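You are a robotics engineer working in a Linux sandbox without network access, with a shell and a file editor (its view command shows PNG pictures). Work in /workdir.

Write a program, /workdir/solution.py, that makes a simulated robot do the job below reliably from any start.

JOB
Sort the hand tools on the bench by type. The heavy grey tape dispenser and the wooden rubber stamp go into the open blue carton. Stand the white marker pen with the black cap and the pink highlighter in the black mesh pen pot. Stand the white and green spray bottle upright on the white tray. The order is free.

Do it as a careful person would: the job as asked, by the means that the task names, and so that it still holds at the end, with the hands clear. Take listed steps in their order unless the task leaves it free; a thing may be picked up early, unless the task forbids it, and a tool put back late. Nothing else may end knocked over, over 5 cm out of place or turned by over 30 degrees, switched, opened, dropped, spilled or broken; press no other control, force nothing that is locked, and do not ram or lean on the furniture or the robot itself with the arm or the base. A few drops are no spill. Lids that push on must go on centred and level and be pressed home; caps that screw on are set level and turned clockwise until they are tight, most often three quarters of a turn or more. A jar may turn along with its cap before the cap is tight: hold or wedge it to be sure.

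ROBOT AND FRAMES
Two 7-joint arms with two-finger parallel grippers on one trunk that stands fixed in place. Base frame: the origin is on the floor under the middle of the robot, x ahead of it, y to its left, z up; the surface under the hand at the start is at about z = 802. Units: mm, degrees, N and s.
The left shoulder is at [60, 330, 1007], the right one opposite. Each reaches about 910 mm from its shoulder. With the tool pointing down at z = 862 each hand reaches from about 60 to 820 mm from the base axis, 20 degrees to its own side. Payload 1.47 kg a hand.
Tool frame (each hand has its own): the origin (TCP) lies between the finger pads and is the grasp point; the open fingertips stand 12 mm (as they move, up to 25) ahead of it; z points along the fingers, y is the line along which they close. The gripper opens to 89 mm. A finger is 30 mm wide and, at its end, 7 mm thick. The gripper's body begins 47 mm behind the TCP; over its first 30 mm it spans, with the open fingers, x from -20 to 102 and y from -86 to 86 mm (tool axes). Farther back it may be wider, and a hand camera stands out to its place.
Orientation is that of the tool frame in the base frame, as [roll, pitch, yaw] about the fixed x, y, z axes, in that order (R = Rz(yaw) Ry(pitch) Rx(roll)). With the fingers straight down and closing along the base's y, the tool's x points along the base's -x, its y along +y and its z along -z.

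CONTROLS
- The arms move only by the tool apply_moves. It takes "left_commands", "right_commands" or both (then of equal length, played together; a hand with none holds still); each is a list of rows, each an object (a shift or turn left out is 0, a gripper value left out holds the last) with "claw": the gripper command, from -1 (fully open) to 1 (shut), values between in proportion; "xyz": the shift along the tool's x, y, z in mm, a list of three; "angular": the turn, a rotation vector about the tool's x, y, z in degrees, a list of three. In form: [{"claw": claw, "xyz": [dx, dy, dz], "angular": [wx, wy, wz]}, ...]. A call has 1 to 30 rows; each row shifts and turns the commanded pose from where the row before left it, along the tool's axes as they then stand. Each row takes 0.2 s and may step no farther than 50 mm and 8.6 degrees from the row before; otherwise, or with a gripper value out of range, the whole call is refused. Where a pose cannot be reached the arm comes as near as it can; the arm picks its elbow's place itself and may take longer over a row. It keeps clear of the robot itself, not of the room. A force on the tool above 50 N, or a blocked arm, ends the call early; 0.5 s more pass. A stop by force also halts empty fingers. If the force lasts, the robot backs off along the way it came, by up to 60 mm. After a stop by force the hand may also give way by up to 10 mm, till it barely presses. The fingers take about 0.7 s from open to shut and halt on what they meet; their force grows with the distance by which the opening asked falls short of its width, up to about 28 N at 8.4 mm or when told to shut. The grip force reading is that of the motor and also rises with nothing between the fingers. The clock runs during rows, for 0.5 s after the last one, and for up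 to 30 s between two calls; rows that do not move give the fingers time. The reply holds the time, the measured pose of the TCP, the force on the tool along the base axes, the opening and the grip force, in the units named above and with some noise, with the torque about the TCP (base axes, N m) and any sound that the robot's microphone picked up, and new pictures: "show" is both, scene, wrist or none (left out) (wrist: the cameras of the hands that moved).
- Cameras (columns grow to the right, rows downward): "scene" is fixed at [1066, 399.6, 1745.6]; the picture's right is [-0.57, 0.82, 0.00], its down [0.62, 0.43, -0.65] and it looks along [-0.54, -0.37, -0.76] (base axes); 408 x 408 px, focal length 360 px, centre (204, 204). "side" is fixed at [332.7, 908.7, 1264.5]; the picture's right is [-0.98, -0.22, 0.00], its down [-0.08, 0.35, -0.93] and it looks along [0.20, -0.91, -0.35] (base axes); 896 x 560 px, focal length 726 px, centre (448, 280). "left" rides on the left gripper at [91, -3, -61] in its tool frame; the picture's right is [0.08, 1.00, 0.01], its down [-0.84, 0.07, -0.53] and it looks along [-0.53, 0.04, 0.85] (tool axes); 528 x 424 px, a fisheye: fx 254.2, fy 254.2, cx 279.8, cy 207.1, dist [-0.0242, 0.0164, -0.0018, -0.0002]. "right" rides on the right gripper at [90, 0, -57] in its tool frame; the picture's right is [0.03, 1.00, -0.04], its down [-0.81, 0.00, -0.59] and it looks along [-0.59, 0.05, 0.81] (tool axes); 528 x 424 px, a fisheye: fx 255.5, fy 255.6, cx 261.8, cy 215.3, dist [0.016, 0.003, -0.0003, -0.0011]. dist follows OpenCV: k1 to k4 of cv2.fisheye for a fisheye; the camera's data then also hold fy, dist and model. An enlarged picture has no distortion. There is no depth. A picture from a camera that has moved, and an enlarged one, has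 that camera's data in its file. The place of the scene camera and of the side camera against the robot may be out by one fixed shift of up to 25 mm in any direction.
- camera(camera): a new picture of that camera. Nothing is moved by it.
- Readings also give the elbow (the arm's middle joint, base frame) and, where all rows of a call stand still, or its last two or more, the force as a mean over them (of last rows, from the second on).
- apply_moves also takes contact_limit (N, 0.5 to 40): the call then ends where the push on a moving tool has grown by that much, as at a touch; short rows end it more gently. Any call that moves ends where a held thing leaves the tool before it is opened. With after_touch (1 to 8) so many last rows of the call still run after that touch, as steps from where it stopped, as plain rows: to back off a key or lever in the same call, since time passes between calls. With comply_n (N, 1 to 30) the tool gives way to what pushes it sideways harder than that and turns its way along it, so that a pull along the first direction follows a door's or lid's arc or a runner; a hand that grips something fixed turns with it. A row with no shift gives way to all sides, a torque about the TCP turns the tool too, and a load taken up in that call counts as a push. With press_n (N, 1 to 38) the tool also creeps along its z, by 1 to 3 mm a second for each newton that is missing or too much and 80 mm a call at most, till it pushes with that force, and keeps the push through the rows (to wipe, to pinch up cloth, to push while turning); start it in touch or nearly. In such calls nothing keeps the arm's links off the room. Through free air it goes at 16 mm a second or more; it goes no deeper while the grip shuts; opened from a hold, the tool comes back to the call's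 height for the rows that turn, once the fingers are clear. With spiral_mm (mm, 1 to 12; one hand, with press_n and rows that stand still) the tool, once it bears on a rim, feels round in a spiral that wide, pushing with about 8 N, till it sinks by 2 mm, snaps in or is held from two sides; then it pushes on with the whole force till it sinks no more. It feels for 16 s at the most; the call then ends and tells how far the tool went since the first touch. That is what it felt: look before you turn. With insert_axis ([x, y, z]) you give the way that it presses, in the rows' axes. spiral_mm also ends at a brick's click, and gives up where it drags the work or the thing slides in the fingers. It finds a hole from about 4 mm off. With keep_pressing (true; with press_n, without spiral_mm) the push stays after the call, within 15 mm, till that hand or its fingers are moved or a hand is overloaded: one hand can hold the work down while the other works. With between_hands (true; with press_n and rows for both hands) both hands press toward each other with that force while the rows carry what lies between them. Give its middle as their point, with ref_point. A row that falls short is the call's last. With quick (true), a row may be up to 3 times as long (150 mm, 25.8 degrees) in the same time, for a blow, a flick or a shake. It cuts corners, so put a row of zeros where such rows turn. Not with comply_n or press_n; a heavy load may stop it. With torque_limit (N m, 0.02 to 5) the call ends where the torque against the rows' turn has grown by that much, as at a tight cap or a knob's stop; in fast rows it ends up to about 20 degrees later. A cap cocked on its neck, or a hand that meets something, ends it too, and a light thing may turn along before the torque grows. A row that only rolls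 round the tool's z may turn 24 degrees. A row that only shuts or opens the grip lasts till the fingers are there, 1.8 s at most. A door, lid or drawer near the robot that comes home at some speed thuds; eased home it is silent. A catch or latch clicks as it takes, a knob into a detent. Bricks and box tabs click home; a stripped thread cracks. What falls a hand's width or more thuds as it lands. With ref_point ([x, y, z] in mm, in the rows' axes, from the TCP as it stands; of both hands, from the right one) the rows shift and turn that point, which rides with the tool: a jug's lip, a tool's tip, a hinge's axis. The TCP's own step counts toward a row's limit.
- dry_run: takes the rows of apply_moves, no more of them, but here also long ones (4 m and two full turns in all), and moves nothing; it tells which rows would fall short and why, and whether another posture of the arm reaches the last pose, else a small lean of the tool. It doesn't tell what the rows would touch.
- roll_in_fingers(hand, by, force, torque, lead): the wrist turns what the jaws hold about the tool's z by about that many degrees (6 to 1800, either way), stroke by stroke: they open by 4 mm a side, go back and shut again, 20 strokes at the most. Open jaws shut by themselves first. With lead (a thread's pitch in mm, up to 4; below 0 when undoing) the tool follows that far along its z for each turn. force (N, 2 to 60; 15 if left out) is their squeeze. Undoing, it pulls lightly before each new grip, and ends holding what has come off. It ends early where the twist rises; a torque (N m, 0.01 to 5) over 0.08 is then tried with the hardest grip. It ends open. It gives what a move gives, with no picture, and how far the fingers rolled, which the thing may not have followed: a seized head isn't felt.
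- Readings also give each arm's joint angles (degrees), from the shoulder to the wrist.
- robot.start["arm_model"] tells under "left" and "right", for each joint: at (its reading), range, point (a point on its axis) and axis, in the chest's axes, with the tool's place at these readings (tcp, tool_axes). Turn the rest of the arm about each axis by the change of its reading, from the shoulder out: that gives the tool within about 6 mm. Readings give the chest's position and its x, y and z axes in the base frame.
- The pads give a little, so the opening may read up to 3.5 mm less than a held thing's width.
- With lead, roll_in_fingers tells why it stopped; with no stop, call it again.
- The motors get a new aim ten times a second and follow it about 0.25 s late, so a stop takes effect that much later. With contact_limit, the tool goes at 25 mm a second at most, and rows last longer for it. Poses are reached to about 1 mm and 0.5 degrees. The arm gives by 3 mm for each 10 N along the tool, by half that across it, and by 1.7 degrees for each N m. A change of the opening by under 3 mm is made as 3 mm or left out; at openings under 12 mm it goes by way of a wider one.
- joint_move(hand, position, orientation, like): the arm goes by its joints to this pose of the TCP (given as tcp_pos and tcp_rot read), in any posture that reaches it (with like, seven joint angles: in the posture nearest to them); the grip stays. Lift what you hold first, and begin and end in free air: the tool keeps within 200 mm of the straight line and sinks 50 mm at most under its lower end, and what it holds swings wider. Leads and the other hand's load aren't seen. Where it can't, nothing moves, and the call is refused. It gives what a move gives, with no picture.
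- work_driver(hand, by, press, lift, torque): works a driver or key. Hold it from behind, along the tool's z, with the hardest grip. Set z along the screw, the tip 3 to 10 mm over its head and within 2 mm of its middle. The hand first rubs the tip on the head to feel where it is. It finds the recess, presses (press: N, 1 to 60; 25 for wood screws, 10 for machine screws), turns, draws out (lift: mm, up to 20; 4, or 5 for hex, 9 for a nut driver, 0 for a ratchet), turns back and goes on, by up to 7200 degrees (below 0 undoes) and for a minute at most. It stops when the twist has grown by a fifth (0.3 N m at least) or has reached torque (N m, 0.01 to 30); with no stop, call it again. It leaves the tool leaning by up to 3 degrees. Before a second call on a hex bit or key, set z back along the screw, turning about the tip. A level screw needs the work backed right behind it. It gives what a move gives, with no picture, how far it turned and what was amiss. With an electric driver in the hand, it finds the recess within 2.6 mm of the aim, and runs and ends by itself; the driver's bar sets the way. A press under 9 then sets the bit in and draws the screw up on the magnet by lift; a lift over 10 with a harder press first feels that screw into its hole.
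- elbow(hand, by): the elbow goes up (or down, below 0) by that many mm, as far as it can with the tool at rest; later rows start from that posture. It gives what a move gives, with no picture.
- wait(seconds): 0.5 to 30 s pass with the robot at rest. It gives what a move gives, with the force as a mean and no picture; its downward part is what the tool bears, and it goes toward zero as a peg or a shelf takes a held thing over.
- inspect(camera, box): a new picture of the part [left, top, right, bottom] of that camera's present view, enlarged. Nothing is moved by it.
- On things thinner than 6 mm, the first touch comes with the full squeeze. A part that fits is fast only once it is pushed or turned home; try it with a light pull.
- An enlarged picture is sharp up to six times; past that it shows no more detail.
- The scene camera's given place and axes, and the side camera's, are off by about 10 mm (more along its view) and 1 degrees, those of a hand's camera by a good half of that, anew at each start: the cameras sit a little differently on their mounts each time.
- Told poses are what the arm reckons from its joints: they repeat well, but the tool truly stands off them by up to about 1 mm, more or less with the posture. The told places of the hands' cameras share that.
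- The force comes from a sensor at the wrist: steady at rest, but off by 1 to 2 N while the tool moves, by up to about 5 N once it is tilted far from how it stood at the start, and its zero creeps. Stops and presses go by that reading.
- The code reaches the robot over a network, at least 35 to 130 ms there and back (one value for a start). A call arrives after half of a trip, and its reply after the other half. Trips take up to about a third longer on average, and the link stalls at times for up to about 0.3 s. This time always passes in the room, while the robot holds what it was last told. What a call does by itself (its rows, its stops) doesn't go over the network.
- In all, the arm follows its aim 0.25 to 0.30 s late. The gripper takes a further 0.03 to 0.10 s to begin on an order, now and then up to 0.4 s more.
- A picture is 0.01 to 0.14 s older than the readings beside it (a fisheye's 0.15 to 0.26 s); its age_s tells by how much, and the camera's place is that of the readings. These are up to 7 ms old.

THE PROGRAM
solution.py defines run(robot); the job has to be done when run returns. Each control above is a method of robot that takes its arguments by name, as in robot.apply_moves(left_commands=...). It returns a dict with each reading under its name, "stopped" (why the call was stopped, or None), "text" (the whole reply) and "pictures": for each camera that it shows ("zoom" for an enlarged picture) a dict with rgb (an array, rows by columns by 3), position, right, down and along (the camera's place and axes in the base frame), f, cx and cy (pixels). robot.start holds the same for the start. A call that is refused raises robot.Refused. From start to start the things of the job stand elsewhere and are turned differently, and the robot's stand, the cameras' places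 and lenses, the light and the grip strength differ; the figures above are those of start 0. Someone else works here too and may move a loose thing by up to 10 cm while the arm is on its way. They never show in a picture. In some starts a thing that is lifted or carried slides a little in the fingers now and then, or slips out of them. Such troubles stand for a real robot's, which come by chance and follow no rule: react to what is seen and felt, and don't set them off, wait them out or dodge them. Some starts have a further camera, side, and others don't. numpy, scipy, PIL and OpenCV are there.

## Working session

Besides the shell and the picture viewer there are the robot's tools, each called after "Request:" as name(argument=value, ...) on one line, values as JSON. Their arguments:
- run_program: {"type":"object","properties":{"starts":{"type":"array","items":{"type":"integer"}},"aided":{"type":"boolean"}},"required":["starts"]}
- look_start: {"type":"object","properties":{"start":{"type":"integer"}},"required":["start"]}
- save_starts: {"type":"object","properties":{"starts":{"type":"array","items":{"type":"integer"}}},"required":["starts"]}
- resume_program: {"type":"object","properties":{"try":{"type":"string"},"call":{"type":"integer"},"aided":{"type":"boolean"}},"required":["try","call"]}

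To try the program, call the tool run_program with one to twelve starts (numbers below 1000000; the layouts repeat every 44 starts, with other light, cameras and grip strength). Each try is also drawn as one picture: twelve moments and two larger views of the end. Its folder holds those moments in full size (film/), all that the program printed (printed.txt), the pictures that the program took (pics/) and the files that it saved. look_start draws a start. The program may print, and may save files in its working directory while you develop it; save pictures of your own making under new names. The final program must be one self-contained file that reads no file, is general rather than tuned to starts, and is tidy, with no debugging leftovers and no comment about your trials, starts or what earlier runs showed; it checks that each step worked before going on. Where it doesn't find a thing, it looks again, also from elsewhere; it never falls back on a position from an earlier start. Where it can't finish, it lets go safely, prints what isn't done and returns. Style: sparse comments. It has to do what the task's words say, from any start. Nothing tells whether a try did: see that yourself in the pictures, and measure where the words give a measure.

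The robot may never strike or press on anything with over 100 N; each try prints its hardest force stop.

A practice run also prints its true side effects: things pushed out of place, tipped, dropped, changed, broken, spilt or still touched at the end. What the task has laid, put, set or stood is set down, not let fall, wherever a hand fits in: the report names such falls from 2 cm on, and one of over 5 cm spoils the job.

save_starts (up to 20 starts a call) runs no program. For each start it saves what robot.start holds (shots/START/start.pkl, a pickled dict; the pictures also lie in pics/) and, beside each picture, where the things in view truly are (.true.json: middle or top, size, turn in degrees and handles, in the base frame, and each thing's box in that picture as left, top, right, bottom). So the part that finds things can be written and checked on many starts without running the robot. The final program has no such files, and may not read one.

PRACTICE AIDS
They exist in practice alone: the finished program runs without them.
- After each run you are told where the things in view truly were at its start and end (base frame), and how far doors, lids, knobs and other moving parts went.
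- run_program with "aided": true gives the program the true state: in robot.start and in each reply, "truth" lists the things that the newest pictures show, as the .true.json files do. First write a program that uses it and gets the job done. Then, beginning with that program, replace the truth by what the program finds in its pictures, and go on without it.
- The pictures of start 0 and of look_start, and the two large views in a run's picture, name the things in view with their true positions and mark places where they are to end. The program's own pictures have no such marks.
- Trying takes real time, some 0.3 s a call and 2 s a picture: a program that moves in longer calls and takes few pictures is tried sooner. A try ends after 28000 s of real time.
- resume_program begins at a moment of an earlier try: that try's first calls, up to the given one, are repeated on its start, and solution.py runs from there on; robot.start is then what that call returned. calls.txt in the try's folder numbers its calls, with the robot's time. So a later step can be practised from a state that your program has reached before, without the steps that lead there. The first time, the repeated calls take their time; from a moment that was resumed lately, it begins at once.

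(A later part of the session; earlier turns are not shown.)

```bash
cd /workdir/dev && cat src/a_geometry.py src/b_shapes.py
```

```text
"""Sort the bench: dispenser and stamp into the carton, pens into the pot, bottle onto the tray.

Poses are 4 x 4 matrices, or stacks of them, in the base frame; units are mm, degrees and N.
"""
import heapq
from contextlib import suppress
from dataclasses import dataclass, field
from itertools import combinations
from typing import Callable

import cv2
import numpy as np
from numpy.linalg import inv, norm
from scipy.spatial import ConvexHull
from scipy.spatial.distance import cdist
from scipy.spatial.transform import Rotation

X, Y, Z = np.eye(3)


# ---------------------------------------------------------------- geometry

def unit(v):
    return v / (norm(v, axis=-1, keepdims=True) + 1e-12)


def ramp(x, zero, one):
    return np.clip((x - zero) / (one - zero), 0, 1)


def grid(*axes):
    return [a.ravel() for a in np.meshgrid(*axes, indexing="ij")]


def pose(rotation=np.eye(3), position=(0, 0, 0)):
    position = np.asarray(position, float)
    frame = np.zeros(np.broadcast_shapes(rotation.shape[:-2], position.shape[:-1]) + (4, 4))
    frame[..., :3, :3], frame[..., :3, 3], frame[..., 3, 3] = rotation, position, 1
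    return frame


def shift(x=0, y=0, z=0):
    return pose(position=np.stack(np.broadcast_arrays(x, y, z), -1))


def rotate(vector):
    vector = np.asarray(vector, float)
    matrices = Rotation.from_rotvec(vector.reshape(-1, 3), degrees=True).as_matrix()
    return pose(matrices.reshape(vector.shape + (3,)))


def turn(axis, angle):
    return rotate(np.asarray(angle)[..., None] * axis)


def rotation_vector(frame):
    vectors = Rotation.from_matrix(frame[..., :3, :3].reshape(-1, 3, 3)).as_rotvec(degrees=True)
    return vectors.reshape(frame.shape[:-2] + (3,))


def origin(frame):
    return frame[..., :3, 3]


def carry(frame, points):
    return points @ frame[..., :3, :3].swapaxes(-1, -2) + frame[..., None, :3, 3]


def apart(a, b):
    """Distance and angle between poses."""
    return norm(origin(a) - origin(b), axis=-1), norm(rotation_vector(inv(a) @ b), axis=-1)


def blend(a, b, share, turned=None):
    share = np.asarray(share, float)[..., None]
    turned = share if turned is None else np.asarray(turned, float)[..., None]
    rotation = (a @ rotate(rotation_vector(inv(a) @ b) * turned))[..., :3, :3]
    return pose(rotation, origin(a) + share * (origin(b) - origin(a)))


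def heading(v):
    return np.degrees(np.arctan2(v[..., 1], v[..., 0]))


def tool_pose(position, azimuth, tilt):
    """The fingers lean from straight down toward the azimuth, with the camera on that side."""
    return pose(position=position) @ turn(Z, azimuth) @ turn(Y, -tilt) @ turn(X, 180)


def lattice(xs, ys, zs):
    return np.stack(grid(xs, ys, zs), -1).astype(float)


def oval(a, b, z, count=16):
    angle = np.arange(count) * 2 * np.pi / count
    return np.stack([a * np.cos(angle), b * np.sin(angle), np.full(count, z)], -1)


def loft(*rings):
    return np.vstack([oval(*ring) for ring in rings])


def rod(x0, x1, radius):
    return loft((radius, radius, x0), (radius, radius, x1))[:, [2, 0, 1]]


def wheel(x, z, radius, half):
    return loft((radius, radius, -half, 20), (radius, radius, half, 20))[:, [0, 2, 1]] + [x, 0, z]


def slab(half, *outline):
    return np.array([(x, y, z) for x, z in outline for y in (-half, half)], float)


def rounded(a, b, radius, z):
    corner = oval(radius, radius, z, 16)[1::2]
    return corner + np.sign(corner) * [a - radius, b - radius, 0]


def border(a, b, z):
    along = np.array([-0.8, 0, 0.8])
    return np.vstack([lattice(a * along, (-b, b), z), lattice((-a, a), b * along, z)])


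class Block:
    """An upright box, possibly with round corners or hollow, for keeping distances."""

    def __init__(self, xs, ys, zs, radius=0, wall=0):
        spans = np.array([xs, ys, zs], float)
        self.centre, self.half = spans.mean(1), abs(spans[:, 1] - spans[:, 0]) / 2
        self.corners, self.radius, self.wall = lattice(xs, ys, zs), radius, wall

    def outside(self, points):
        """Signed distance from the footprint."""
        x, y, _ = (abs(points - self.centre) - self.half + self.radius).T
        return np.hypot(x.clip(0), y.clip(0)) + np.maximum(x, y).clip(None, 0) - self.radius

    def distance(self, points):
        flat, z = self.outside(points), abs(points[:, 2] - self.centre[2]) - self.half[2]
        if self.wall:
            flat = abs(flat + self.wall / 2) - self.wall / 2
        return np.hypot(flat.clip(0), z.clip(0)) + np.maximum(flat, z).clip(None, 0)

    def balls(self, largest=14):
        """Rows of x, y, z and radius that fill the box."""
        radius = min(self.half.min(), largest)
        inner = self.half - radius
        counts = np.ceil(2 * inner / max(1.7 * radius, 9) - 0.25).astype(int) + 1
        centres = lattice(*[np.linspace(-h, h, n) if n > 1 else 0 for h, n in zip(inner, counts)])
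        return np.c_[centres + self.centre, np.full(len(centres), radius)]


class Part:
    """A convex piece of one colour, with samples along its edges."""

    def __init__(self, colour, points, spacing=5):
        hull = ConvexHull(points)
        self.colour, self.corners = colour, points[hull.vertices]
        self.planes = np.unique(hull.equations.round(5), axis=0)
        samples = []
        for face, neighbours in enumerate(hull.neighbors):
            for k, other in enumerate(neighbours):
                normals = hull.equations[[face, other], :3]
                if face < other and normals[0] @ normals[1] < 0.9999:
                    a, b = points[np.delete(hull.simplices[face], k)]
                    n = max(1, round(norm(b - a) / spacing))
                    samples += [(a + (b - a) * (i + 0.5) / n, (b - a) / n, *normals) for i in range(n)]
        self.samples = np.array(samples).swapaxes(0, 1)

    def outline(self, eye):
        """Points of the silhouette, their outward normals and the lengths they stand for."""
        points, steps, first, second = self.samples
        sight = unit(points - eye)
        keep = ((first * sight).sum(1) < 0) != ((second * sight).sum(1) < 0)
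        across = np.cross(steps[keep], sight[keep])
        outward = np.sign((across * (points[keep] - self.corners.mean(0))).sum(1))
        return points[keep], unit(across) * outward[:, None], norm(across, axis=1)

    def crossing(self, eye, points):
        """The share of the way from the eye to each point at which the ray enters; inf if never."""
        height = self.planes[:, :3] @ eye + self.planes[:, 3]
        rate = (points - eye) @ self.planes[:, :3].T + 1e-9
        share = -height / rate
        enter = np.where(rate < 0, share, 0).max(1)
        leave = np.where(rate > 0, share, np.inf).min(1)
        return np.where(enter < leave, enter, np.inf)


# ---------------------------------------------------------------- the things

@dataclass
class Grip:
    """Where to hold a thing: across `axis` if it is round, else closing along `axis`."""
    point: tuple
    axis: np.ndarray
    width: float
    depth: float
    tilt: float
    round: bool = False
    cost: float = 0


@dataclass(eq=False)
class Thing:
    """Probes are (colour, points); a leading '-' asks for any other colour."""
    name: str
    parts: list
    probes: list
    blocks: list
    step: float = 5
    grips: tuple = ()
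    rests: list = field(default_factory=lambda: [np.eye(4)])
    symmetry: float = 360
    centring: float = 0
    entry: float = 32
    opaque: bool = True
    keys: int = 1
    pose: np.ndarray = None
    lost: bool = True

    def __post_init__(self):
        self.corners = np.vstack([piece.corners for piece in self.parts or self.blocks])
        self.middle = (self.corners.min(0) + self.corners.max(0)) / 2
        self.radius = norm(self.corners - self.middle, axis=1).max()

    def centre(self, frame=None):
        return carry(self.pose if frame is None else frame, self.middle[None])[..., 0, :]

    def foot(self, frame=None):
        frame = self.pose if frame is None else frame
        return (frame[..., 2, :3] @ self.corners.T).min(-1) + frame[..., 2, 3]

    def resting(self, frame, level):
        return shift(z=level - self.foot(frame)) @ frame

    def balls(self):
        return np.vstack([block.balls() for block in self.blocks])

    def holds(self, points, margin):
        return self.blocks[0].outside(carry(inv(self.pose), points)) < -margin

    def hides(self, eye, points):
        hidden = np.zeros(len(points), bool)
        if norm(np.cross(unit(points - eye), self.centre() - eye), axis=1).min() < self.radius:
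            eye, points = carry(inv(self.pose), eye[None])[0], carry(inv(self.pose), points)
            for part in self.parts:
                hidden |= part.crossing(eye, points) < 1 - 2.5 / norm(points - eye, axis=1)
        return hidden

    def moved(self, before):
        return norm(carry(self.pose, self.corners) - carry(before, self.corners), axis=-1).max(-1)

    def nearest_twin(self, frame):
        """Of the poses that look just like this one, the nearest to the present pose."""
        twins = frame @ turn(Z, np.arange(0, 360, self.symmetry))
        return twins[self.moved(twins).argmin()]


def pen(name, half, radius, hold, bands, probes):
    grips = [Grip((end * hold, 0, 0), X, 2 * radius, radius - 1, 40, round=True) for end in (-1, 1)]
    return Thing(name, [Part(colour, rod(a, b, radius), 4) for colour, a, b in bands], probes,
                 [Block((-half, half), (-radius, radius), (-radius, radius))], 5, grips)


def catalogue():
    dispenser = Thing(
        "tape dispenser",
        [Part("tape", wheel(26.5, 39.5, 32.5, 9.5)), Part("dark", wheel(26.5, 39.5, 16, 22)),
         Part("tape", slab(9.5, (20, 71.3), (-66, 56), (-66, 55.5))),
         Part(None, slab(29, (-75, 0), (75, 0), (72, 28), (-75, 32))),
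         Part(None, slab(28, (-75, 0), (-50, 0), (-50, 35), (-62, 54), (-74, 54))),
         *[Part(None, slab(5.5, (-30, 30), (72, 28), (35, 52)) + [0, y, 0]) for y in (-23, 23)]],
        [("tape", lattice((26, 42, 10), 0, 62)), ("tape", np.array([(-15, 0, 65), (-35, 0, 61), (-57, 0, 57)])),
         ("dark", lattice(24, (-16, 16), 52)), ("-tape", lattice((-50, -20, 30), (-22, 22), 64)),
         ("-tape", lattice((-78, 72), 0, 60))],
        [Block((-75, 75), (-29, 29), (0, 38)), Block((-75, -52), (-28, 28), (30, 57)),
         Block((-10, 65), (-29, 29), (25, 53)), Block((-6, 59), (-10, 10), (52, 72))],
        grips=[Grip((0, 0, 28), Y, 58, 16, 40), Grip((22, 0, 64), Y, 19, 7, 20, cost=2.2),
               Grip((15, 0, 35), Z, 71, 12, 40)],
        rests=[np.eye(4), turn(X, 90), turn(X, -90)])
    stamp = Thing(
        "rubber stamp",
        [Part("wood", np.vstack([rounded(31, 15.5, 3, 4), rounded(30.5, 15, 3, 18.5)]), 4),
         Part(None, lattice((-26, 26), (-18, 18), (0, 9)), 60), Part("wood", loft((8.5, 8.5, 18), (7, 7, 36)), 4),
         Part("wood", loft((7, 7, 35), (13, 13, 50), (15.7, 15.7, 60), (13.8, 13.8, 70), (8, 8, 75), (1, 1, 78)), 4)],
        [("wood", lattice(0, 0, (62, 70, 50, 35))), ("wood", lattice((-24, 24), (-7, 7), 15)),
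         ("-wood", oval(27, 27, 66, 8)), ("-wood", border(42, 27, 16))],
        [Block((-31, 31), (-16, 16), (0, 19)), Block((-16, 16), (-16, 16), (19, 78), 16)],
        grips=[Grip((0, 0, 60), Z, 31, 18, 50, round=True)],
        rests=[np.eye(4), turn(X, 90), turn(Y, 105)], symmetry=180)
    bottle = Thing(
        "spray bottle",
        [Part("pale", loft((47, 24, 0), (53, 29, 8), (53, 29, 105), (47, 28, 120), (35, 23, 140)), 8),
         Part("pale", loft((35, 23, 139), (25, 20.5, 160), (15, 15, 183)), 6),
         Part("pale", loft((14, 14, 182), (14, 14, 210))),
         Part("green", loft((16.5, 16.5, 209), (16.5, 16.5, 227))), Part("green", loft((11, 11, 226), (11, 11, 240))),
         Part("bright", slab(12.5, (-46, 249), (-46, 269), (22, 269), (32, 262), (40, 232), (34, 227), (16, 239))),
         Part("green", lattice((-58, -46), (-8, 8), (252, 268)), 4),
         Part("green", slab(7, (-42, 248), (-32, 246), (-39, 202), (-46, 202), (-47, 222)))],
        [("green", np.array([(0, 0, 218), (-52, 0, 260)])),
         ("green", np.array([(-42, 0, 210), (-42, 0, 228), (-8, 0, 218), (-52, 0, 260)])),
         ("bright", lattice((-32, -5, 22), 0, 264)), ("pale", lattice((-30, 0, 30), 0, 125)),
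         ("-green", lattice((-80, 60), 0, (220, 260)))],
        [Block((-53, 53), (-29, 29), (0, 130), 25), Block((-35, 35), (-24, 24), (130, 168), 22),
         Block((-17, 17), (-17, 17), (168, 228), 17), Block((-58, 40), (-13, 13), (230, 270)),
         Block((-47, -38), (-7, 7), (202, 240))],
        grips=[Grip((0, 0, 253), Y, 26, 16, 90), Grip((0, 0, 205), Z, 33, 14, 90, round=True, cost=0.8)],
        rests=[np.eye(4), *turn(X, 90) @ turn(Z, [0, 180, 90, 270, 45, 135, 225, 315])], keys=2)
    highlighter = pen(
        "highlighter", 61, 8.2, 53,
        [("pale", -61, -53), ("pink", -53, 17), ("bright", 17, 19), ("pink", 19, 61)],
        [("pink", lattice((0, -15, -32, -47), 0, 2)), ("pink", lattice((28, 42, 55), 0, 2)),
         ("pale", lattice(-57, 0, 2)), ("-pink", lattice((-40, 0, 40), (-19, 19), 2)),
         ("-pink", lattice((-63, 70), 0, 2))])
    marker = pen(
        "marker pen", 67.5, 8.7, 57,
        [("dark", -67.5, -59.5), ("bright", -59.5, 19), ("dark", 19, 67.5)],
        [("dark", lattice((43, 27, 59), 0, 5)), ("-dark", lattice((30, 55), -21, 6)),
         ("-dark", lattice((30, 55), 21, 6)), ("bright", lattice((-52, -42), 0, 6)),
         ("bright", lattice((0, 11), 0, 6)), ("-bright", lattice((-63.5, 25), 0, 6))])
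    carton = Thing(
        "carton",
        [Part("blue", lattice(xs, ys, zs), 10) for xs, ys, zs in (
            ((-100, -98), (-140, 140), (0, 110)), ((98, 100), (-140, 140), (0, 110)),
            ((-100, 100), (-140, -138), (0, 110)), ((-100, 100), (138, 140), (0, 110)),
            ((-100, 100), (-140, 140), (0, 1)))],
        [("blue", border(88, 128, 105)), ("blue", border(88, 128, 10)), ("-blue", border(116, 156, 112))],
        [Block((-100, 100), (-140, 140), (0, 110), wall=3)], 12, symmetry=180, entry=128)
    pot = Thing(
        "pen pot",
        [Part("dark", loft((40, 40, 92, 32), (40, 40, 98, 32))), Part("dark", loft((40, 40, 0, 32), (40, 40, 6, 32)))],
        [("dark", np.vstack([[(0, 0, 3)], oval(30, 30, 3, 6)])), ("dark", oval(37, 37, 94, 12)),
         ("-dark", oval(51, 51, 98, 8)), ("-dark", oval(54, 54, 0, 8))],
        [Block((-40, 40), (-40, 40), (0, 98), 40, wall=4)], symmetry=1, entry=122, opaque=False)
    tray = Thing(
        "tray",
        [Part("white", np.vstack([rounded(149, 111.5, 14, 16), rounded(149, 111.5, 14, 18)]), 10),
         Part(None, lattice((-110, 110), (-70, 70), (0, 16)), 600)],
        [("white", lattice((0, -70, 70), (0, -50, 50), 5)), ("white", border(130, 93, 10)),
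         ("-white", border(166, 129, 20))],
        [Block((-150, 150), (-113, 113), (0, 19), 14, wall=8)], 12, symmetry=180, centring=1.5, opaque=False)
    along = np.array([0, -250, 250, -500, 500])
    shelf = Thing(
        "shelf",
        [Part(None, lattice((285, 290), (-600, 600), (0, 620)), 600),
         *[Part("steel", slab(600, (-5, z), (5, z + 42), (7, z + 42)), 20) for z in (298, 578)]],
        [("steel", lattice(0, along, 320)), ("steel", lattice(0, along, (587, 611))), ("dark", lattice(0, along, 565)),
         ("red", lattice((-150, 0, 150), (830, 1000), (80, 280))), ("-steel", lattice(0, along, (285, 353))),
         ("steel", lattice(0, (-585, 585), (320, 600))), ("-steel", lattice(0, (-615, 615), (320, 600))),
         ("dark", lattice(285, 575, (420, 500))), ("-dark", lattice(285, 680, (420, 500)))],
        [Block((-10, 400), (-620, 620), (295, 900)), Block((10, 400), (-150, 150), (195, 300)),
         Block((270, 400), (-700, 1300), (0, 900)), Block((-310, 300), (-700, -430), (0, 130)),
         Block((-300, 250), (712, 1118), (170, 385), 70), Block((-265, 215), (735, 1095), (0, 170)),
         Block((-350, -275), (800, 1030), (150, 350))], 12, opaque=False)
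    return carton, shelf, tray, pot, bottle, dispenser, stamp, highlighter, marker


BENCH_HEIGHT, FLOOR = 800, 4
BENCH_FROM_SHELF = Block((-595, 280), (-620, 1250), (-30, 0))
```

```bash
cd /workdir/dev && cat src/c_vision.py src/c_zscene.py
```

```text
# ---------------------------------------------------------------- vision

# Memberships by log lightness, log red/green and log blue/green, all relative to the bench.
COLOURS = {
    "dark": lambda light, r, b: ramp(light, -0.45, -0.8) * ramp(np.hypot(r, b), 0.35, 0.2),
    "white": lambda light, r, b: ramp(light, 0.05, 0.28) * ramp(np.hypot(r, b), 0.16, 0.09),
    "bright": lambda light, r, b: ramp(light, -0.4, 0.25) * ramp(np.hypot(r, b), 0.2, 0.1),
    "bench": lambda light, r, b: ramp(abs(light), 0.55, 0.3) * ramp(np.hypot(r, b), 0.14, 0.07),
    "pale": lambda light, r, b: ramp(light, -0.6, 0.1) * ramp(np.hypot(r, b), 0.2, 0.1),
    "pink": lambda light, r, b: ramp(r, 0.1, 0.22) * ramp(r, 0.75, 0.6) * ramp(b, -0.05, 0.01),
    "wood": lambda light, r, b: ramp(b, -0.15, -0.25) * ramp(r + 0.5 * b, -0.03, 0.04) * ramp(r, 0.65, 0.5),
    "tape": lambda light, r, b: ramp(b, -0.13, -0.24) * ramp(r + 0.5 * b, 0.04, -0.02) * ramp(r, -0.03, 0.03),
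    "green": lambda light, r, b: ramp(r, -0.12, -0.35) * ramp(b, -0.1, -0.3),
    "blue": lambda light, r, b: ramp(b - r, 0.11, 0.2) * ramp(r, 0.05, 0) * ramp(b, 0.03, 0.08),
    "steel": lambda light, r, b: ramp(b - r, 0.03, 0.09) * ramp(light, -0.3, 0.05),
    "red": lambda light, r, b: ramp(r, 0.4, 0.6),
}
ON_SURFACE = (30, 30, 1, 0.01, 0.01, 20)
ANY_HEIGHT = (30, 30, 15, 0.01, 0.01, 20)
LEANING = (20, 20, 6, 10, 10, 15)
IN_HAND = (6, 0.7, 6, 1.5, 12, 1.5)
STILL_THERE, FOUND, SURE = 0.22, 0.33, 0.55
MOST_PER_VIEW = 5


class View:
    """An undistorted picture, with the robot's own body masked out."""

    def __init__(self, picture, hand, blocks, balls):
        self.rgb, self.hand, self.blocks, self.balls = picture["rgb"], hand, blocks, balls
        self.focal, self.middle = picture["f"], np.array([picture["cx"], picture["cy"]]) - 0.5
        self.told = camera_pose(picture)

    def logs(self):
        return np.log(cv2.GaussianBlur(self.rgb.astype(np.float32), (0, 0), 0.7) + 8)

    def mount(self, correction):
        self.frame = self.told @ correction
        self.eye, self.inward = origin(self.frame), inv(self.frame)
        self.clear = np.zeros(self.rgb.shape[:2], np.uint8)
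        self.clear[2:-2, 2:-2] = 1
        outlines = list(self.blocks)
        for *centre, radius in self.balls:
            sight = unit(centre - self.eye)
            side = unit(np.cross(sight, self.frame[:3, 1]))
            outlines.append(centre + oval(radius, radius, 0, 10) @ [side, np.cross(sight, side), sight])
        for corners in outlines:
            depth = carry(self.inward, corners)[:, 2:] - 8
            front, back = grid(np.flatnonzero(depth > 0), np.flatnonzero(depth <= 0))
            cuts = corners[front] + (corners[back] - corners[front]) * depth[front] / (depth[front] - depth[back])
            corners = np.vstack([corners[depth[:, 0] > 0], cuts])
            if len(corners) > 2:
                cv2.fillConvexPoly(self.clear, cv2.convexHull(self.project(corners).astype(np.int32)), 0)

    def balance(self, grey):
        red, green, blue = cv2.split(self.logs() - grey.astype(np.float32))
        self.tones = cv2.merge([(red + green + blue) / 3, red - green, blue - green])
        self.maps = {}

    def colour(self, name):
        if name not in self.maps:
            self.maps[name] = COLOURS[name](*cv2.split(self.tones))
        return self.maps[name]

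    def project(self, points):
        local = points @ self.inward[:3, :3].T + self.inward[:3, 3]
        return local[..., :2] * (self.focal / np.maximum(local[..., 2:], 1e-3)) + self.middle

    def pixels(self, points, others=()):
        """Flat pixel indices of points, and whether each is in plain view past the other things."""
        height, width = self.clear.shape
        spot = (self.project(points) + 0.5).clip(0, (width - 1, height - 1)).astype(np.int32)
        index = spot[..., 1] * width + spot[..., 0]
        seen = self.clear.ravel()[index] > 0
        for other in others:
            if other.opaque and seen.any():
                seen[seen] = ~other.hides(self.eye, points[seen])
        return index, seen


def camera_pose(picture):
    axes = np.array([picture["right"], picture["down"], picture["along"]]).T
    return pose(Rotation.from_matrix(axes).as_matrix(), picture["position"])


def bench_grey(views, points):
    """The commonest colour at these points."""
    logs = np.vstack([view.logs().reshape(-1, 3)[index[seen]]
                      for view in views for index, seen in [view.pixels(points)]])
    grey = np.median(logs, 0)
    for _ in range(8):
        light = (logs - grey).mean(1, keepdims=True)
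        weight = np.exp(-(light[:, 0] / 0.25) ** 2 - (norm(logs - grey - light, axis=1) / 0.05) ** 2)
        grey = weight @ logs / weight.sum()
    return grey


def feature_matches(views):
    """Rows of two view numbers, the two rays in camera axes and the feature's size."""
    sift = cv2.SIFT_create(nfeatures=1500, contrastThreshold=0.02, enable_precise_upscale=True)
    features, matches = {}, []
    for number, view in enumerate(views):
        grey = cv2.cvtColor(view.rgb, cv2.COLOR_RGB2GRAY)
        grey = cv2.convertScaleAbs(grey, alpha=min(2, 170 / max(np.percentile(grey, 90), 1)))
        spots, codes = sift.detectAndCompute(grey, cv2.erode(view.clear, np.ones((15, 15))))
        if len(spots) > 2:
            rays = np.c_[(np.array([s.pt for s in spots]) - view.middle) / view.focal, np.ones(len(spots))]
            features[number] = unit(rays), unit(np.sqrt(codes)), np.array([s.size for s in spots])
    for i, j in combinations(features, 2):
        (rays_i, codes_i, size_i), (rays_j, codes_j, size_j) = features[i], features[j]
        base = origin(views[i].told) - origin(views[j].told)
        if norm(base) < 30:
            continue
        planes = unit(np.cross(rays_i @ views[i].told[:3, :3].T, base))
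        likeness = (codes_i @ codes_j.T) * (abs(planes @ views[j].told[:3, :3] @ rays_j.T) < 0.06)
        own, nearest = np.arange(len(rays_i)), np.argsort(-likeness, 1)[:, :2]
        best, second = np.sqrt((2 - 2 * likeness[own[:, None], nearest]).clip(0)).T
        sure = (best < np.minimum(0.75 * second, 0.4)) & (likeness.argmax(0)[nearest[:, 0]] == own)
        matches += [(i, j, *rays_i[a], *rays_j[b], max(size_i[a], size_j[b]))
                    for a, b in zip(own[sure], nearest[sure, 0])]
    return np.unique(np.array(matches).reshape(-1, 9), axis=0)


def calibrate(views):
    """How each hand camera really sits on its mount, from features seen in several views."""
    matches = feature_matches(views)
    first, second = matches[:, :2].astype(int).T
    told = np.array([view.told for view in views])
    hands = [int(view.hand == "right") for view in views]
    spread = np.repeat([[3.5, 0.45]] * 2 + [[0.4, 0.06]] * len(views), 3, axis=1)

    def corrections(x):
        x = x.reshape(-1, 6) * spread
        return pose(position=x[:, :3]) @ rotate(x[:, 3:])

    def errors(x):
        frames = corrections(x)
        frames = told @ frames[hands] @ frames[2:]
        a = np.einsum("nij,nj->ni", frames[first, :3, :3], matches[:, 2:5])
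        b = np.einsum("nij,nj->ni", frames[second, :3, :3], matches[:, 5:8])
        base = origin(frames)[first] - origin(frames)[second]
        plane_a, plane_b = np.cross(base, a), np.cross(base, b)
        scale = np.hypot(norm(plane_a, axis=1), norm(plane_b, axis=1)) * np.hypot(1, matches[:, 8] / 6)
        return 300 * (plane_a * b).sum(1) / scale

    x, steps = np.zeros(spread.size), np.eye(spread.size)
    for tolerance in (4, 4, 2, 2, 1, 1, 0.5, 0.5, 0.3, 0.3, 0.3, 0.3):
        error = errors(x)
        slopes = np.array([(errors(x + 1e-3 * step) - error) / 1e-3 for step in steps])
        weight = 1 / (1 + (error / tolerance) ** 2) / max(tolerance, 0.4) ** 2
        x -= np.linalg.solve(slopes * weight @ slopes.T + steps, slopes @ (weight * error) + x)
    return dict(zip(("left", "right"), corrections(x)))


def colour_share(views, colour, points, others=()):
    """How much the points have a colour in the views that show them, and in how many those are."""
    total = count = 0
    for view in views:
        index, seen = view.pixels(points, others)
        total, count = total + view.colour(colour).ravel()[index] * seen, count + seen
    return total / np.maximum(count, 1), count


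def probe_score(thing, frames, views, others=()):
    score = np.ones(len(frames))
    for number, (colour, points) in enumerate(thing.probes):
        alive = np.flatnonzero(score > max(0.12 * score.max(initial=0), 0.25 * 0.55 ** number))
        share, count = colour_share(views, colour.lstrip("-"), carry(frames[alive], points), others)
        share = np.where(count, 1 - share if colour[0] == "-" else share, 0.4)
        factor = np.zeros(len(frames))
        factor[alive] = 0.05 + 0.95 * share.mean(1)
        score *= factor
    return score ** (1 / len(thing.probes))


def agreement(thing, frame, views, others):
    """Like probe_score, but without the probes that the thing itself covers; also the share in view."""
    colours = np.array([str(part.colour) for part in thing.parts])
    factors, shown = [], []
    for name, points in thing.probes:
        colour, wanted = name.lstrip("-"), name[0] != "-"
        total = count = 0
        for view in views:
            index, seen = view.pixels(carry(frame, points), others)
            if thing.opaque:
                eye = carry(inv(frame), view.eye[None])[0]
                entries = np.array([part.crossing(eye, points) for part in thing.parts])
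                seen &= (np.isfinite(entries).any(0) & (colours[entries.argmin(0)] == colour)) == wanted
            share = view.colour(colour).ravel()[index]
            total, count = total + (share if wanted else 1 - share) * seen, count + seen
        factors.append(0.05 + 0.95 * np.where(count, total / np.maximum(count, 1), 0.55).mean())
        shown += [(count > 0).mean()] * wanted
    return np.prod(factors) ** (1 / len(factors)), np.mean(shown)


def best_guesses(thing, frames, views, count):
    score, chosen = probe_score(thing, frames, views), []
    good = score >= max(0.25, 0.75 * score.max(initial=0))
    frames, score = frames[good], score[good]
    ends = carry(frames, np.array([thing.corners.min(0), thing.corners.max(0)]))
    while len(chosen) < count and score.any():
        best = score.argmax()
        chosen.append(best)
        score[norm(ends - ends[best], axis=2).max(1) < 5 * thing.step] = 0
    return frames[chosen]


def guesses(thing, views, spots, rest, yaws):
    """The likeliest of the poses that put a key probe over a spot of its colour."""
    rest, (colour, points), frames = thing.resting(rest, 0), thing.probes[0], []
    for key in carry(rest, points[:thing.keys]):
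        share, _ = colour_share(views, colour, spots + key[2] * Z)
        hits = spots[share > max(0.15, 0.35 * share.max(initial=0))]
        stances = turn(Z, yaws) @ shift(-key[0], -key[1]) @ rest
        for some in np.array_split(hits, len(hits) // 300 + 1):
            frames.append(best_guesses(thing, (pose(position=some)[:, None] @ stances).reshape(-1, 4, 4), views, 4))
    return best_guesses(thing, np.concatenate(frames), views, 4)


def visible_outline(thing, frame, view, others):
    """Per colour: the outline points in plain view, their outward normals and lengths."""
    eye = carry(inv(frame), view.eye[None])[0]
    for colour in sorted({part.colour for part in thing.parts if part.colour}):
        pieces = [part.outline(eye) for part in thing.parts if part.colour == colour]
        points, normals, lengths = map(np.concatenate, zip(*pieces))
        nearly = 1 - 2.5 / norm(points - eye, axis=1)
        keep = np.ones(len(points), bool)
        for part in thing.parts:
            keep &= part.crossing(eye, points - 0.3 * normals) > nearly - 0.02 * (part.colour == colour)
            if part.colour == colour:
                keep &= np.isinf(part.crossing(eye, points + 1.5 * normals))
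        points, normals = carry(frame, points), normals @ frame[:3, :3].T
        keep &= view.pixels(points + 3 * normals)[1] & view.pixels(points - 3 * normals, others)[1]
        if keep.any():
            yield colour, points[keep], normals[keep], lengths[keep]


def find_edges(view, colour, points, normals, window):
    """For each outline point: how far out the picture's edge lies (mm), and how clear it is."""
    spots = view.project(points)
    across = view.project(points + normals) - spots
    step = max(0.5, 0.8 / np.median(norm(across, axis=1)))
    reach = int(2 * window / step) + 5
    offsets = np.arange(-reach, reach + 1) * step
    where = (spots[:, None] + offsets[:, None] * across[:, None]).astype(np.float32)
    tones = cv2.remap(view.tones, where, None, cv2.INTER_LINEAR, borderMode=cv2.BORDER_REPLICATE)
    member = COLOURS[colour](*np.moveaxis(tones, -1, 0))
    tones = np.exp(tones[..., :1]) * np.dstack([np.ones_like(member), tones[..., 1:]])
    contrast = norm(tones[:, 3:-1] - tones[:, 1:-3], axis=2)
    inside, outside = cv2.dilate(member, np.ones((1, 4)), anchor=(3, 0))[:, :-4], member[:, 4:]
    faint = 0.02 + 0.05 * tones[..., 0].mean(1, keepdims=True)
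    clarity = contrast / (contrast + faint) * (0.25 + 0.75 * inside) * (1 - 0.5 * outside)
    peak = (contrast[:, 1:-1] >= contrast[:, :-2]) & (contrast[:, 1:-1] >= contrast[:, 2:])
    clarity, offsets = clarity[:, 1:-1] * peak, offsets[3:-3]
    rows, best = np.arange(len(points)), (clarity * np.exp(-0.5 * (offsets / (window + step)) ** 2)).argmax(1)
    before, here, after = (contrast[rows, best + k] for k in range(3))
    fraction = (0.5 * (after - before) / (2 * here - before - after + 1e-6)).clip(-0.5, 0.5)
    return offsets[best] + step * fraction, clarity[rows, best], step


def fit(thing, frame, views, others, spread=ON_SURFACE, pivot=None):
    """Slide a thing's outline onto the edges in the views; returns the pose and its support, 0 to 1."""
    pivot = pose(position=thing.centre(frame)) if pivot is None else pivot
    spread, local, x, support = np.array(spread, float), inv(pivot) @ frame, np.zeros(6), 0
    for window in np.geomspace(1.6 * thing.step, 1.5, 4 + thing.step // 4):
        rows = []
        for number, view in enumerate(views):
            for colour, points, normals, lengths in visible_outline(thing, frame, view, others):
                offsets, clarity, step = find_edges(view, colour, points, normals, window)
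                normals = normals @ pivot[:3, :3]
                slopes = np.c_[normals, np.radians(np.cross(carry(inv(pivot), points), normals))] * spread
                noise = 0.4 + 0.3 * step + 0.001 * norm(points - view.eye, axis=1)
                lengths = lengths * (0.3 if colour == "pale" else 1)
                rows.append(np.c_[slopes, offsets, clarity, lengths, noise, np.full(len(noise), number)])
        if not rows:
            return frame, 0
        rows = np.vstack(rows)
        slopes, (offsets, clarity, lengths, noise, source), change = rows[:, :6], rows[:, 6:].T, np.zeros(6)
        for tolerance in (window, 0.7 * window, 0.5 * window, 0.4 * window):
            miss = (offsets - slopes @ change) / (tolerance + noise)
            weight = clarity ** 2 * lengths / 5 / (1 + miss ** 2) ** 2
            weight /= noise ** 2 * (1 + np.bincount(source.astype(int), weight)[source.astype(int)] / MOST_PER_VIEW)
            change = np.linalg.solve(slopes.T * weight @ slopes + np.eye(6), slopes.T @ (weight * offsets) - x)
        x += change
        frame = pivot @ pose(position=(x * spread)[:3]) @ rotate((x * spread)[3:]) @ local
        close = abs(offsets - slopes @ change) < 1.5 * noise + 0.015 * thing.radius
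        support = lengths @ (close * ramp(clarity, 0.15, 0.4)) / (lengths.sum() + 20)
    return frame, support


def best_fit(thing, frames, views, others, spread=ON_SURFACE, pivot=None):
    """The best of the fits that begin at these poses, and its score."""
    best, top = None, 0
    for frame in frames:
        frame, support = fit(thing, frame, views, others, spread, pivot)
        score = support * agreement(thing, frame, views, others)[0]
        if score > top:
            best, top = frame, score
    return best, top


class Scene:
    """Where the things are, as far as the pictures have shown."""

    def __init__(self):
        self.things = catalogue()
        self.carton, self.shelf, self.tray, self.pot, self.bottle, dispenser, stamp, highlighter, marker = self.things
        self.homes = {self.bottle: self.tray, dispenser: self.carton, stamp: self.carton,
                      highlighter: self.pot, marker: self.pot}
        self.better_after = {stamp: dispenser, marker: highlighter}
        self.level, self.bare = BENCH_HEIGHT, np.zeros((0, 3))

    def known(self, but=None):
        return [thing for thing in self.things if thing.pose is not None and thing is not but]

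    def on_bench(self, points, margin):
        if self.shelf.pose is None:
            return np.ones(len(points), bool)
        return BENCH_FROM_SHELF.outside(carry(inv(self.shelf.pose), points)) < -margin

    def ground(self, points):
        """The height of whatever would bear a thing at these points."""
        heights = np.full(len(points), float(self.level))
        for holder in (self.carton, self.tray, self.pot):
            if holder.pose is not None:
                heights[holder.holds(points, 0)] = self.level + FLOOR
        return heights

    def at_home(self, thing):
        home = self.homes[thing]
        if thing.pose is None or home.pose is None or thing.foot() > self.level + 25:
            return False
        if home is self.tray:
            return thing.pose[2, 2] > 0.99 and home.holds(carry(thing.pose, thing.parts[0].corners), 0).all()
        return home.holds(thing.centre()[None], 5)[0] and (home is self.carton or abs(thing.pose[2, 0]) > 0.7)

    def contents(self, holder):
        return [thing for thing, home in self.homes.items() if home is holder and self.at_home(thing)]

    def map_bench(self, views):
        """Note the spots of bare bench, well away from its edges."""
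        spots = lattice(range(300, 800, 40), range(-600, 800, 40), self.level)
        share, _ = colour_share(views, "bench", spots[:, None] + loft((35, 35, 0, 6), (75, 75, 0, 12)))
        self.bare = spots[(share.mean(1) > 0.7) & self.on_bench(spots, 90) & (self.ground(spots) == self.level)]

    def settled(self, thing):
        """The pose that a thing takes once it is let go."""
        if self.homes[thing] is self.pot and self.at_home(thing):
            return thing.resting(thing.pose, self.level + FLOOR)
        ups = np.array([thing.pose[:3, :3] @ rest[2, :3] for rest in thing.rests])
        rotation = Rotation.align_vectors([Z], [ups[ups[:, 2].argmax()]])[0].as_matrix()
        return thing.resting(pose(rotation @ thing.pose[:3, :3], origin(thing.pose)), self.ground(thing.centre()[None])[0])

    def search(self, thing, views, near=None):
        """The likeliest pose of a thing, all over the bench or near a point, and its score."""
        others = self.known(thing)
        spots = lattice(np.arange(50, 1300, thing.step), np.arange(-900, 1300, thing.step), self.level)
        if near is not None:
            spots = spots[norm((spots - near)[:, :2], axis=1) < 115 + thing.radius / 2]
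        if thing is self.shelf:
            frames = guesses(thing, views, spots, np.eye(4), np.arange(-60, 60, 2))
            frame, score = best_fit(thing, frames, views, others)
            slid = best_guesses(thing, frame @ shift(y=np.arange(-400, 400, 5)), views, 1) if score else []
            return best_fit(thing, slid, views, others)
        spots, results = spots[self.on_bench(spots, -25)], [(None, 0)]
        if thing in self.homes:
            spots[:, 2] = self.ground(spots)
        if self.homes.get(thing) is self.pot and self.pot.pose is not None:
            x, y, yaw, lean = grid(*[range(-24, 25, 6)] * 2, range(0, 360, 10), (90, -90, 78, -78, 69, -69, 61, -61))
            frames = self.pot.pose @ shift(x, y) @ turn(Z, yaw) @ turn(Y, lean)
            frames = thing.resting(frames, self.level + FLOOR)
            frames = frames[clearance(carry_balls(frames, thing.balls()), [self.pot]) > -5]
            results.append(best_fit(thing, best_guesses(thing, frames, views, 3), views, others, LEANING))
        yaws = np.arange(0, 360, 360 if thing is self.pot else 6)
        for rest in thing.rests:
            if max(score for _, score in results) < SURE:
                frames = guesses(thing, views, spots, rest, yaws)
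                spread = ANY_HEIGHT if thing is self.carton else ON_SURFACE if rest[2, 2] == 1 else LEANING
                results.append(best_fit(thing, frames, views, others, spread))
        frame, score = max(results, key=lambda result: result[1])
        if thing in self.homes and 0 < score < SURE:
            propped = best_fit(thing, shift(z=[0, 10]) @ frame, views, others, LEANING)
            return propped if propped[1] > score + 0.15 else (frame, score)
        return frame, score

    def find(self, thing, views):
        frame, score = self.search(thing, views)
        if score > FOUND:
            thing.pose, thing.lost = frame, False
            if thing is self.carton:
                self.level = thing.foot()
        return score > FOUND

    def track(self, thing, views, least=0):
        """Follow a thing's shifts over `least` mm; None if its place is hidden, False if it is gone."""
        others = self.known(thing)
        if agreement(thing, thing.pose, views, others)[1] < (0.7 if least else 0.4):
            return None
        spread = np.multiply(ON_SURFACE if thing.pose[2, 2] > 0.9999 else LEANING, (0.15, 0.15, 1, 1, 1, 0.25))
        frame, score = best_fit(thing, [thing.pose], views, others, spread)
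        if score < SURE:
            elsewhere = self.search(thing, views, thing.centre())
            frame, score = elsewhere if elsewhere[1] > max(score + 0.15, FOUND) else (frame, score)
        thing.lost = score < STILL_THERE
        if thing.lost:
            return False
        frame = thing.nearest_twin(frame)
        if thing.moved(frame) > 10:
            for inner in self.contents(thing):
                inner.pose = frame @ inv(thing.pose) @ inner.pose
        if thing.moved(frame) > least:
            thing.pose = frame
        return True
```

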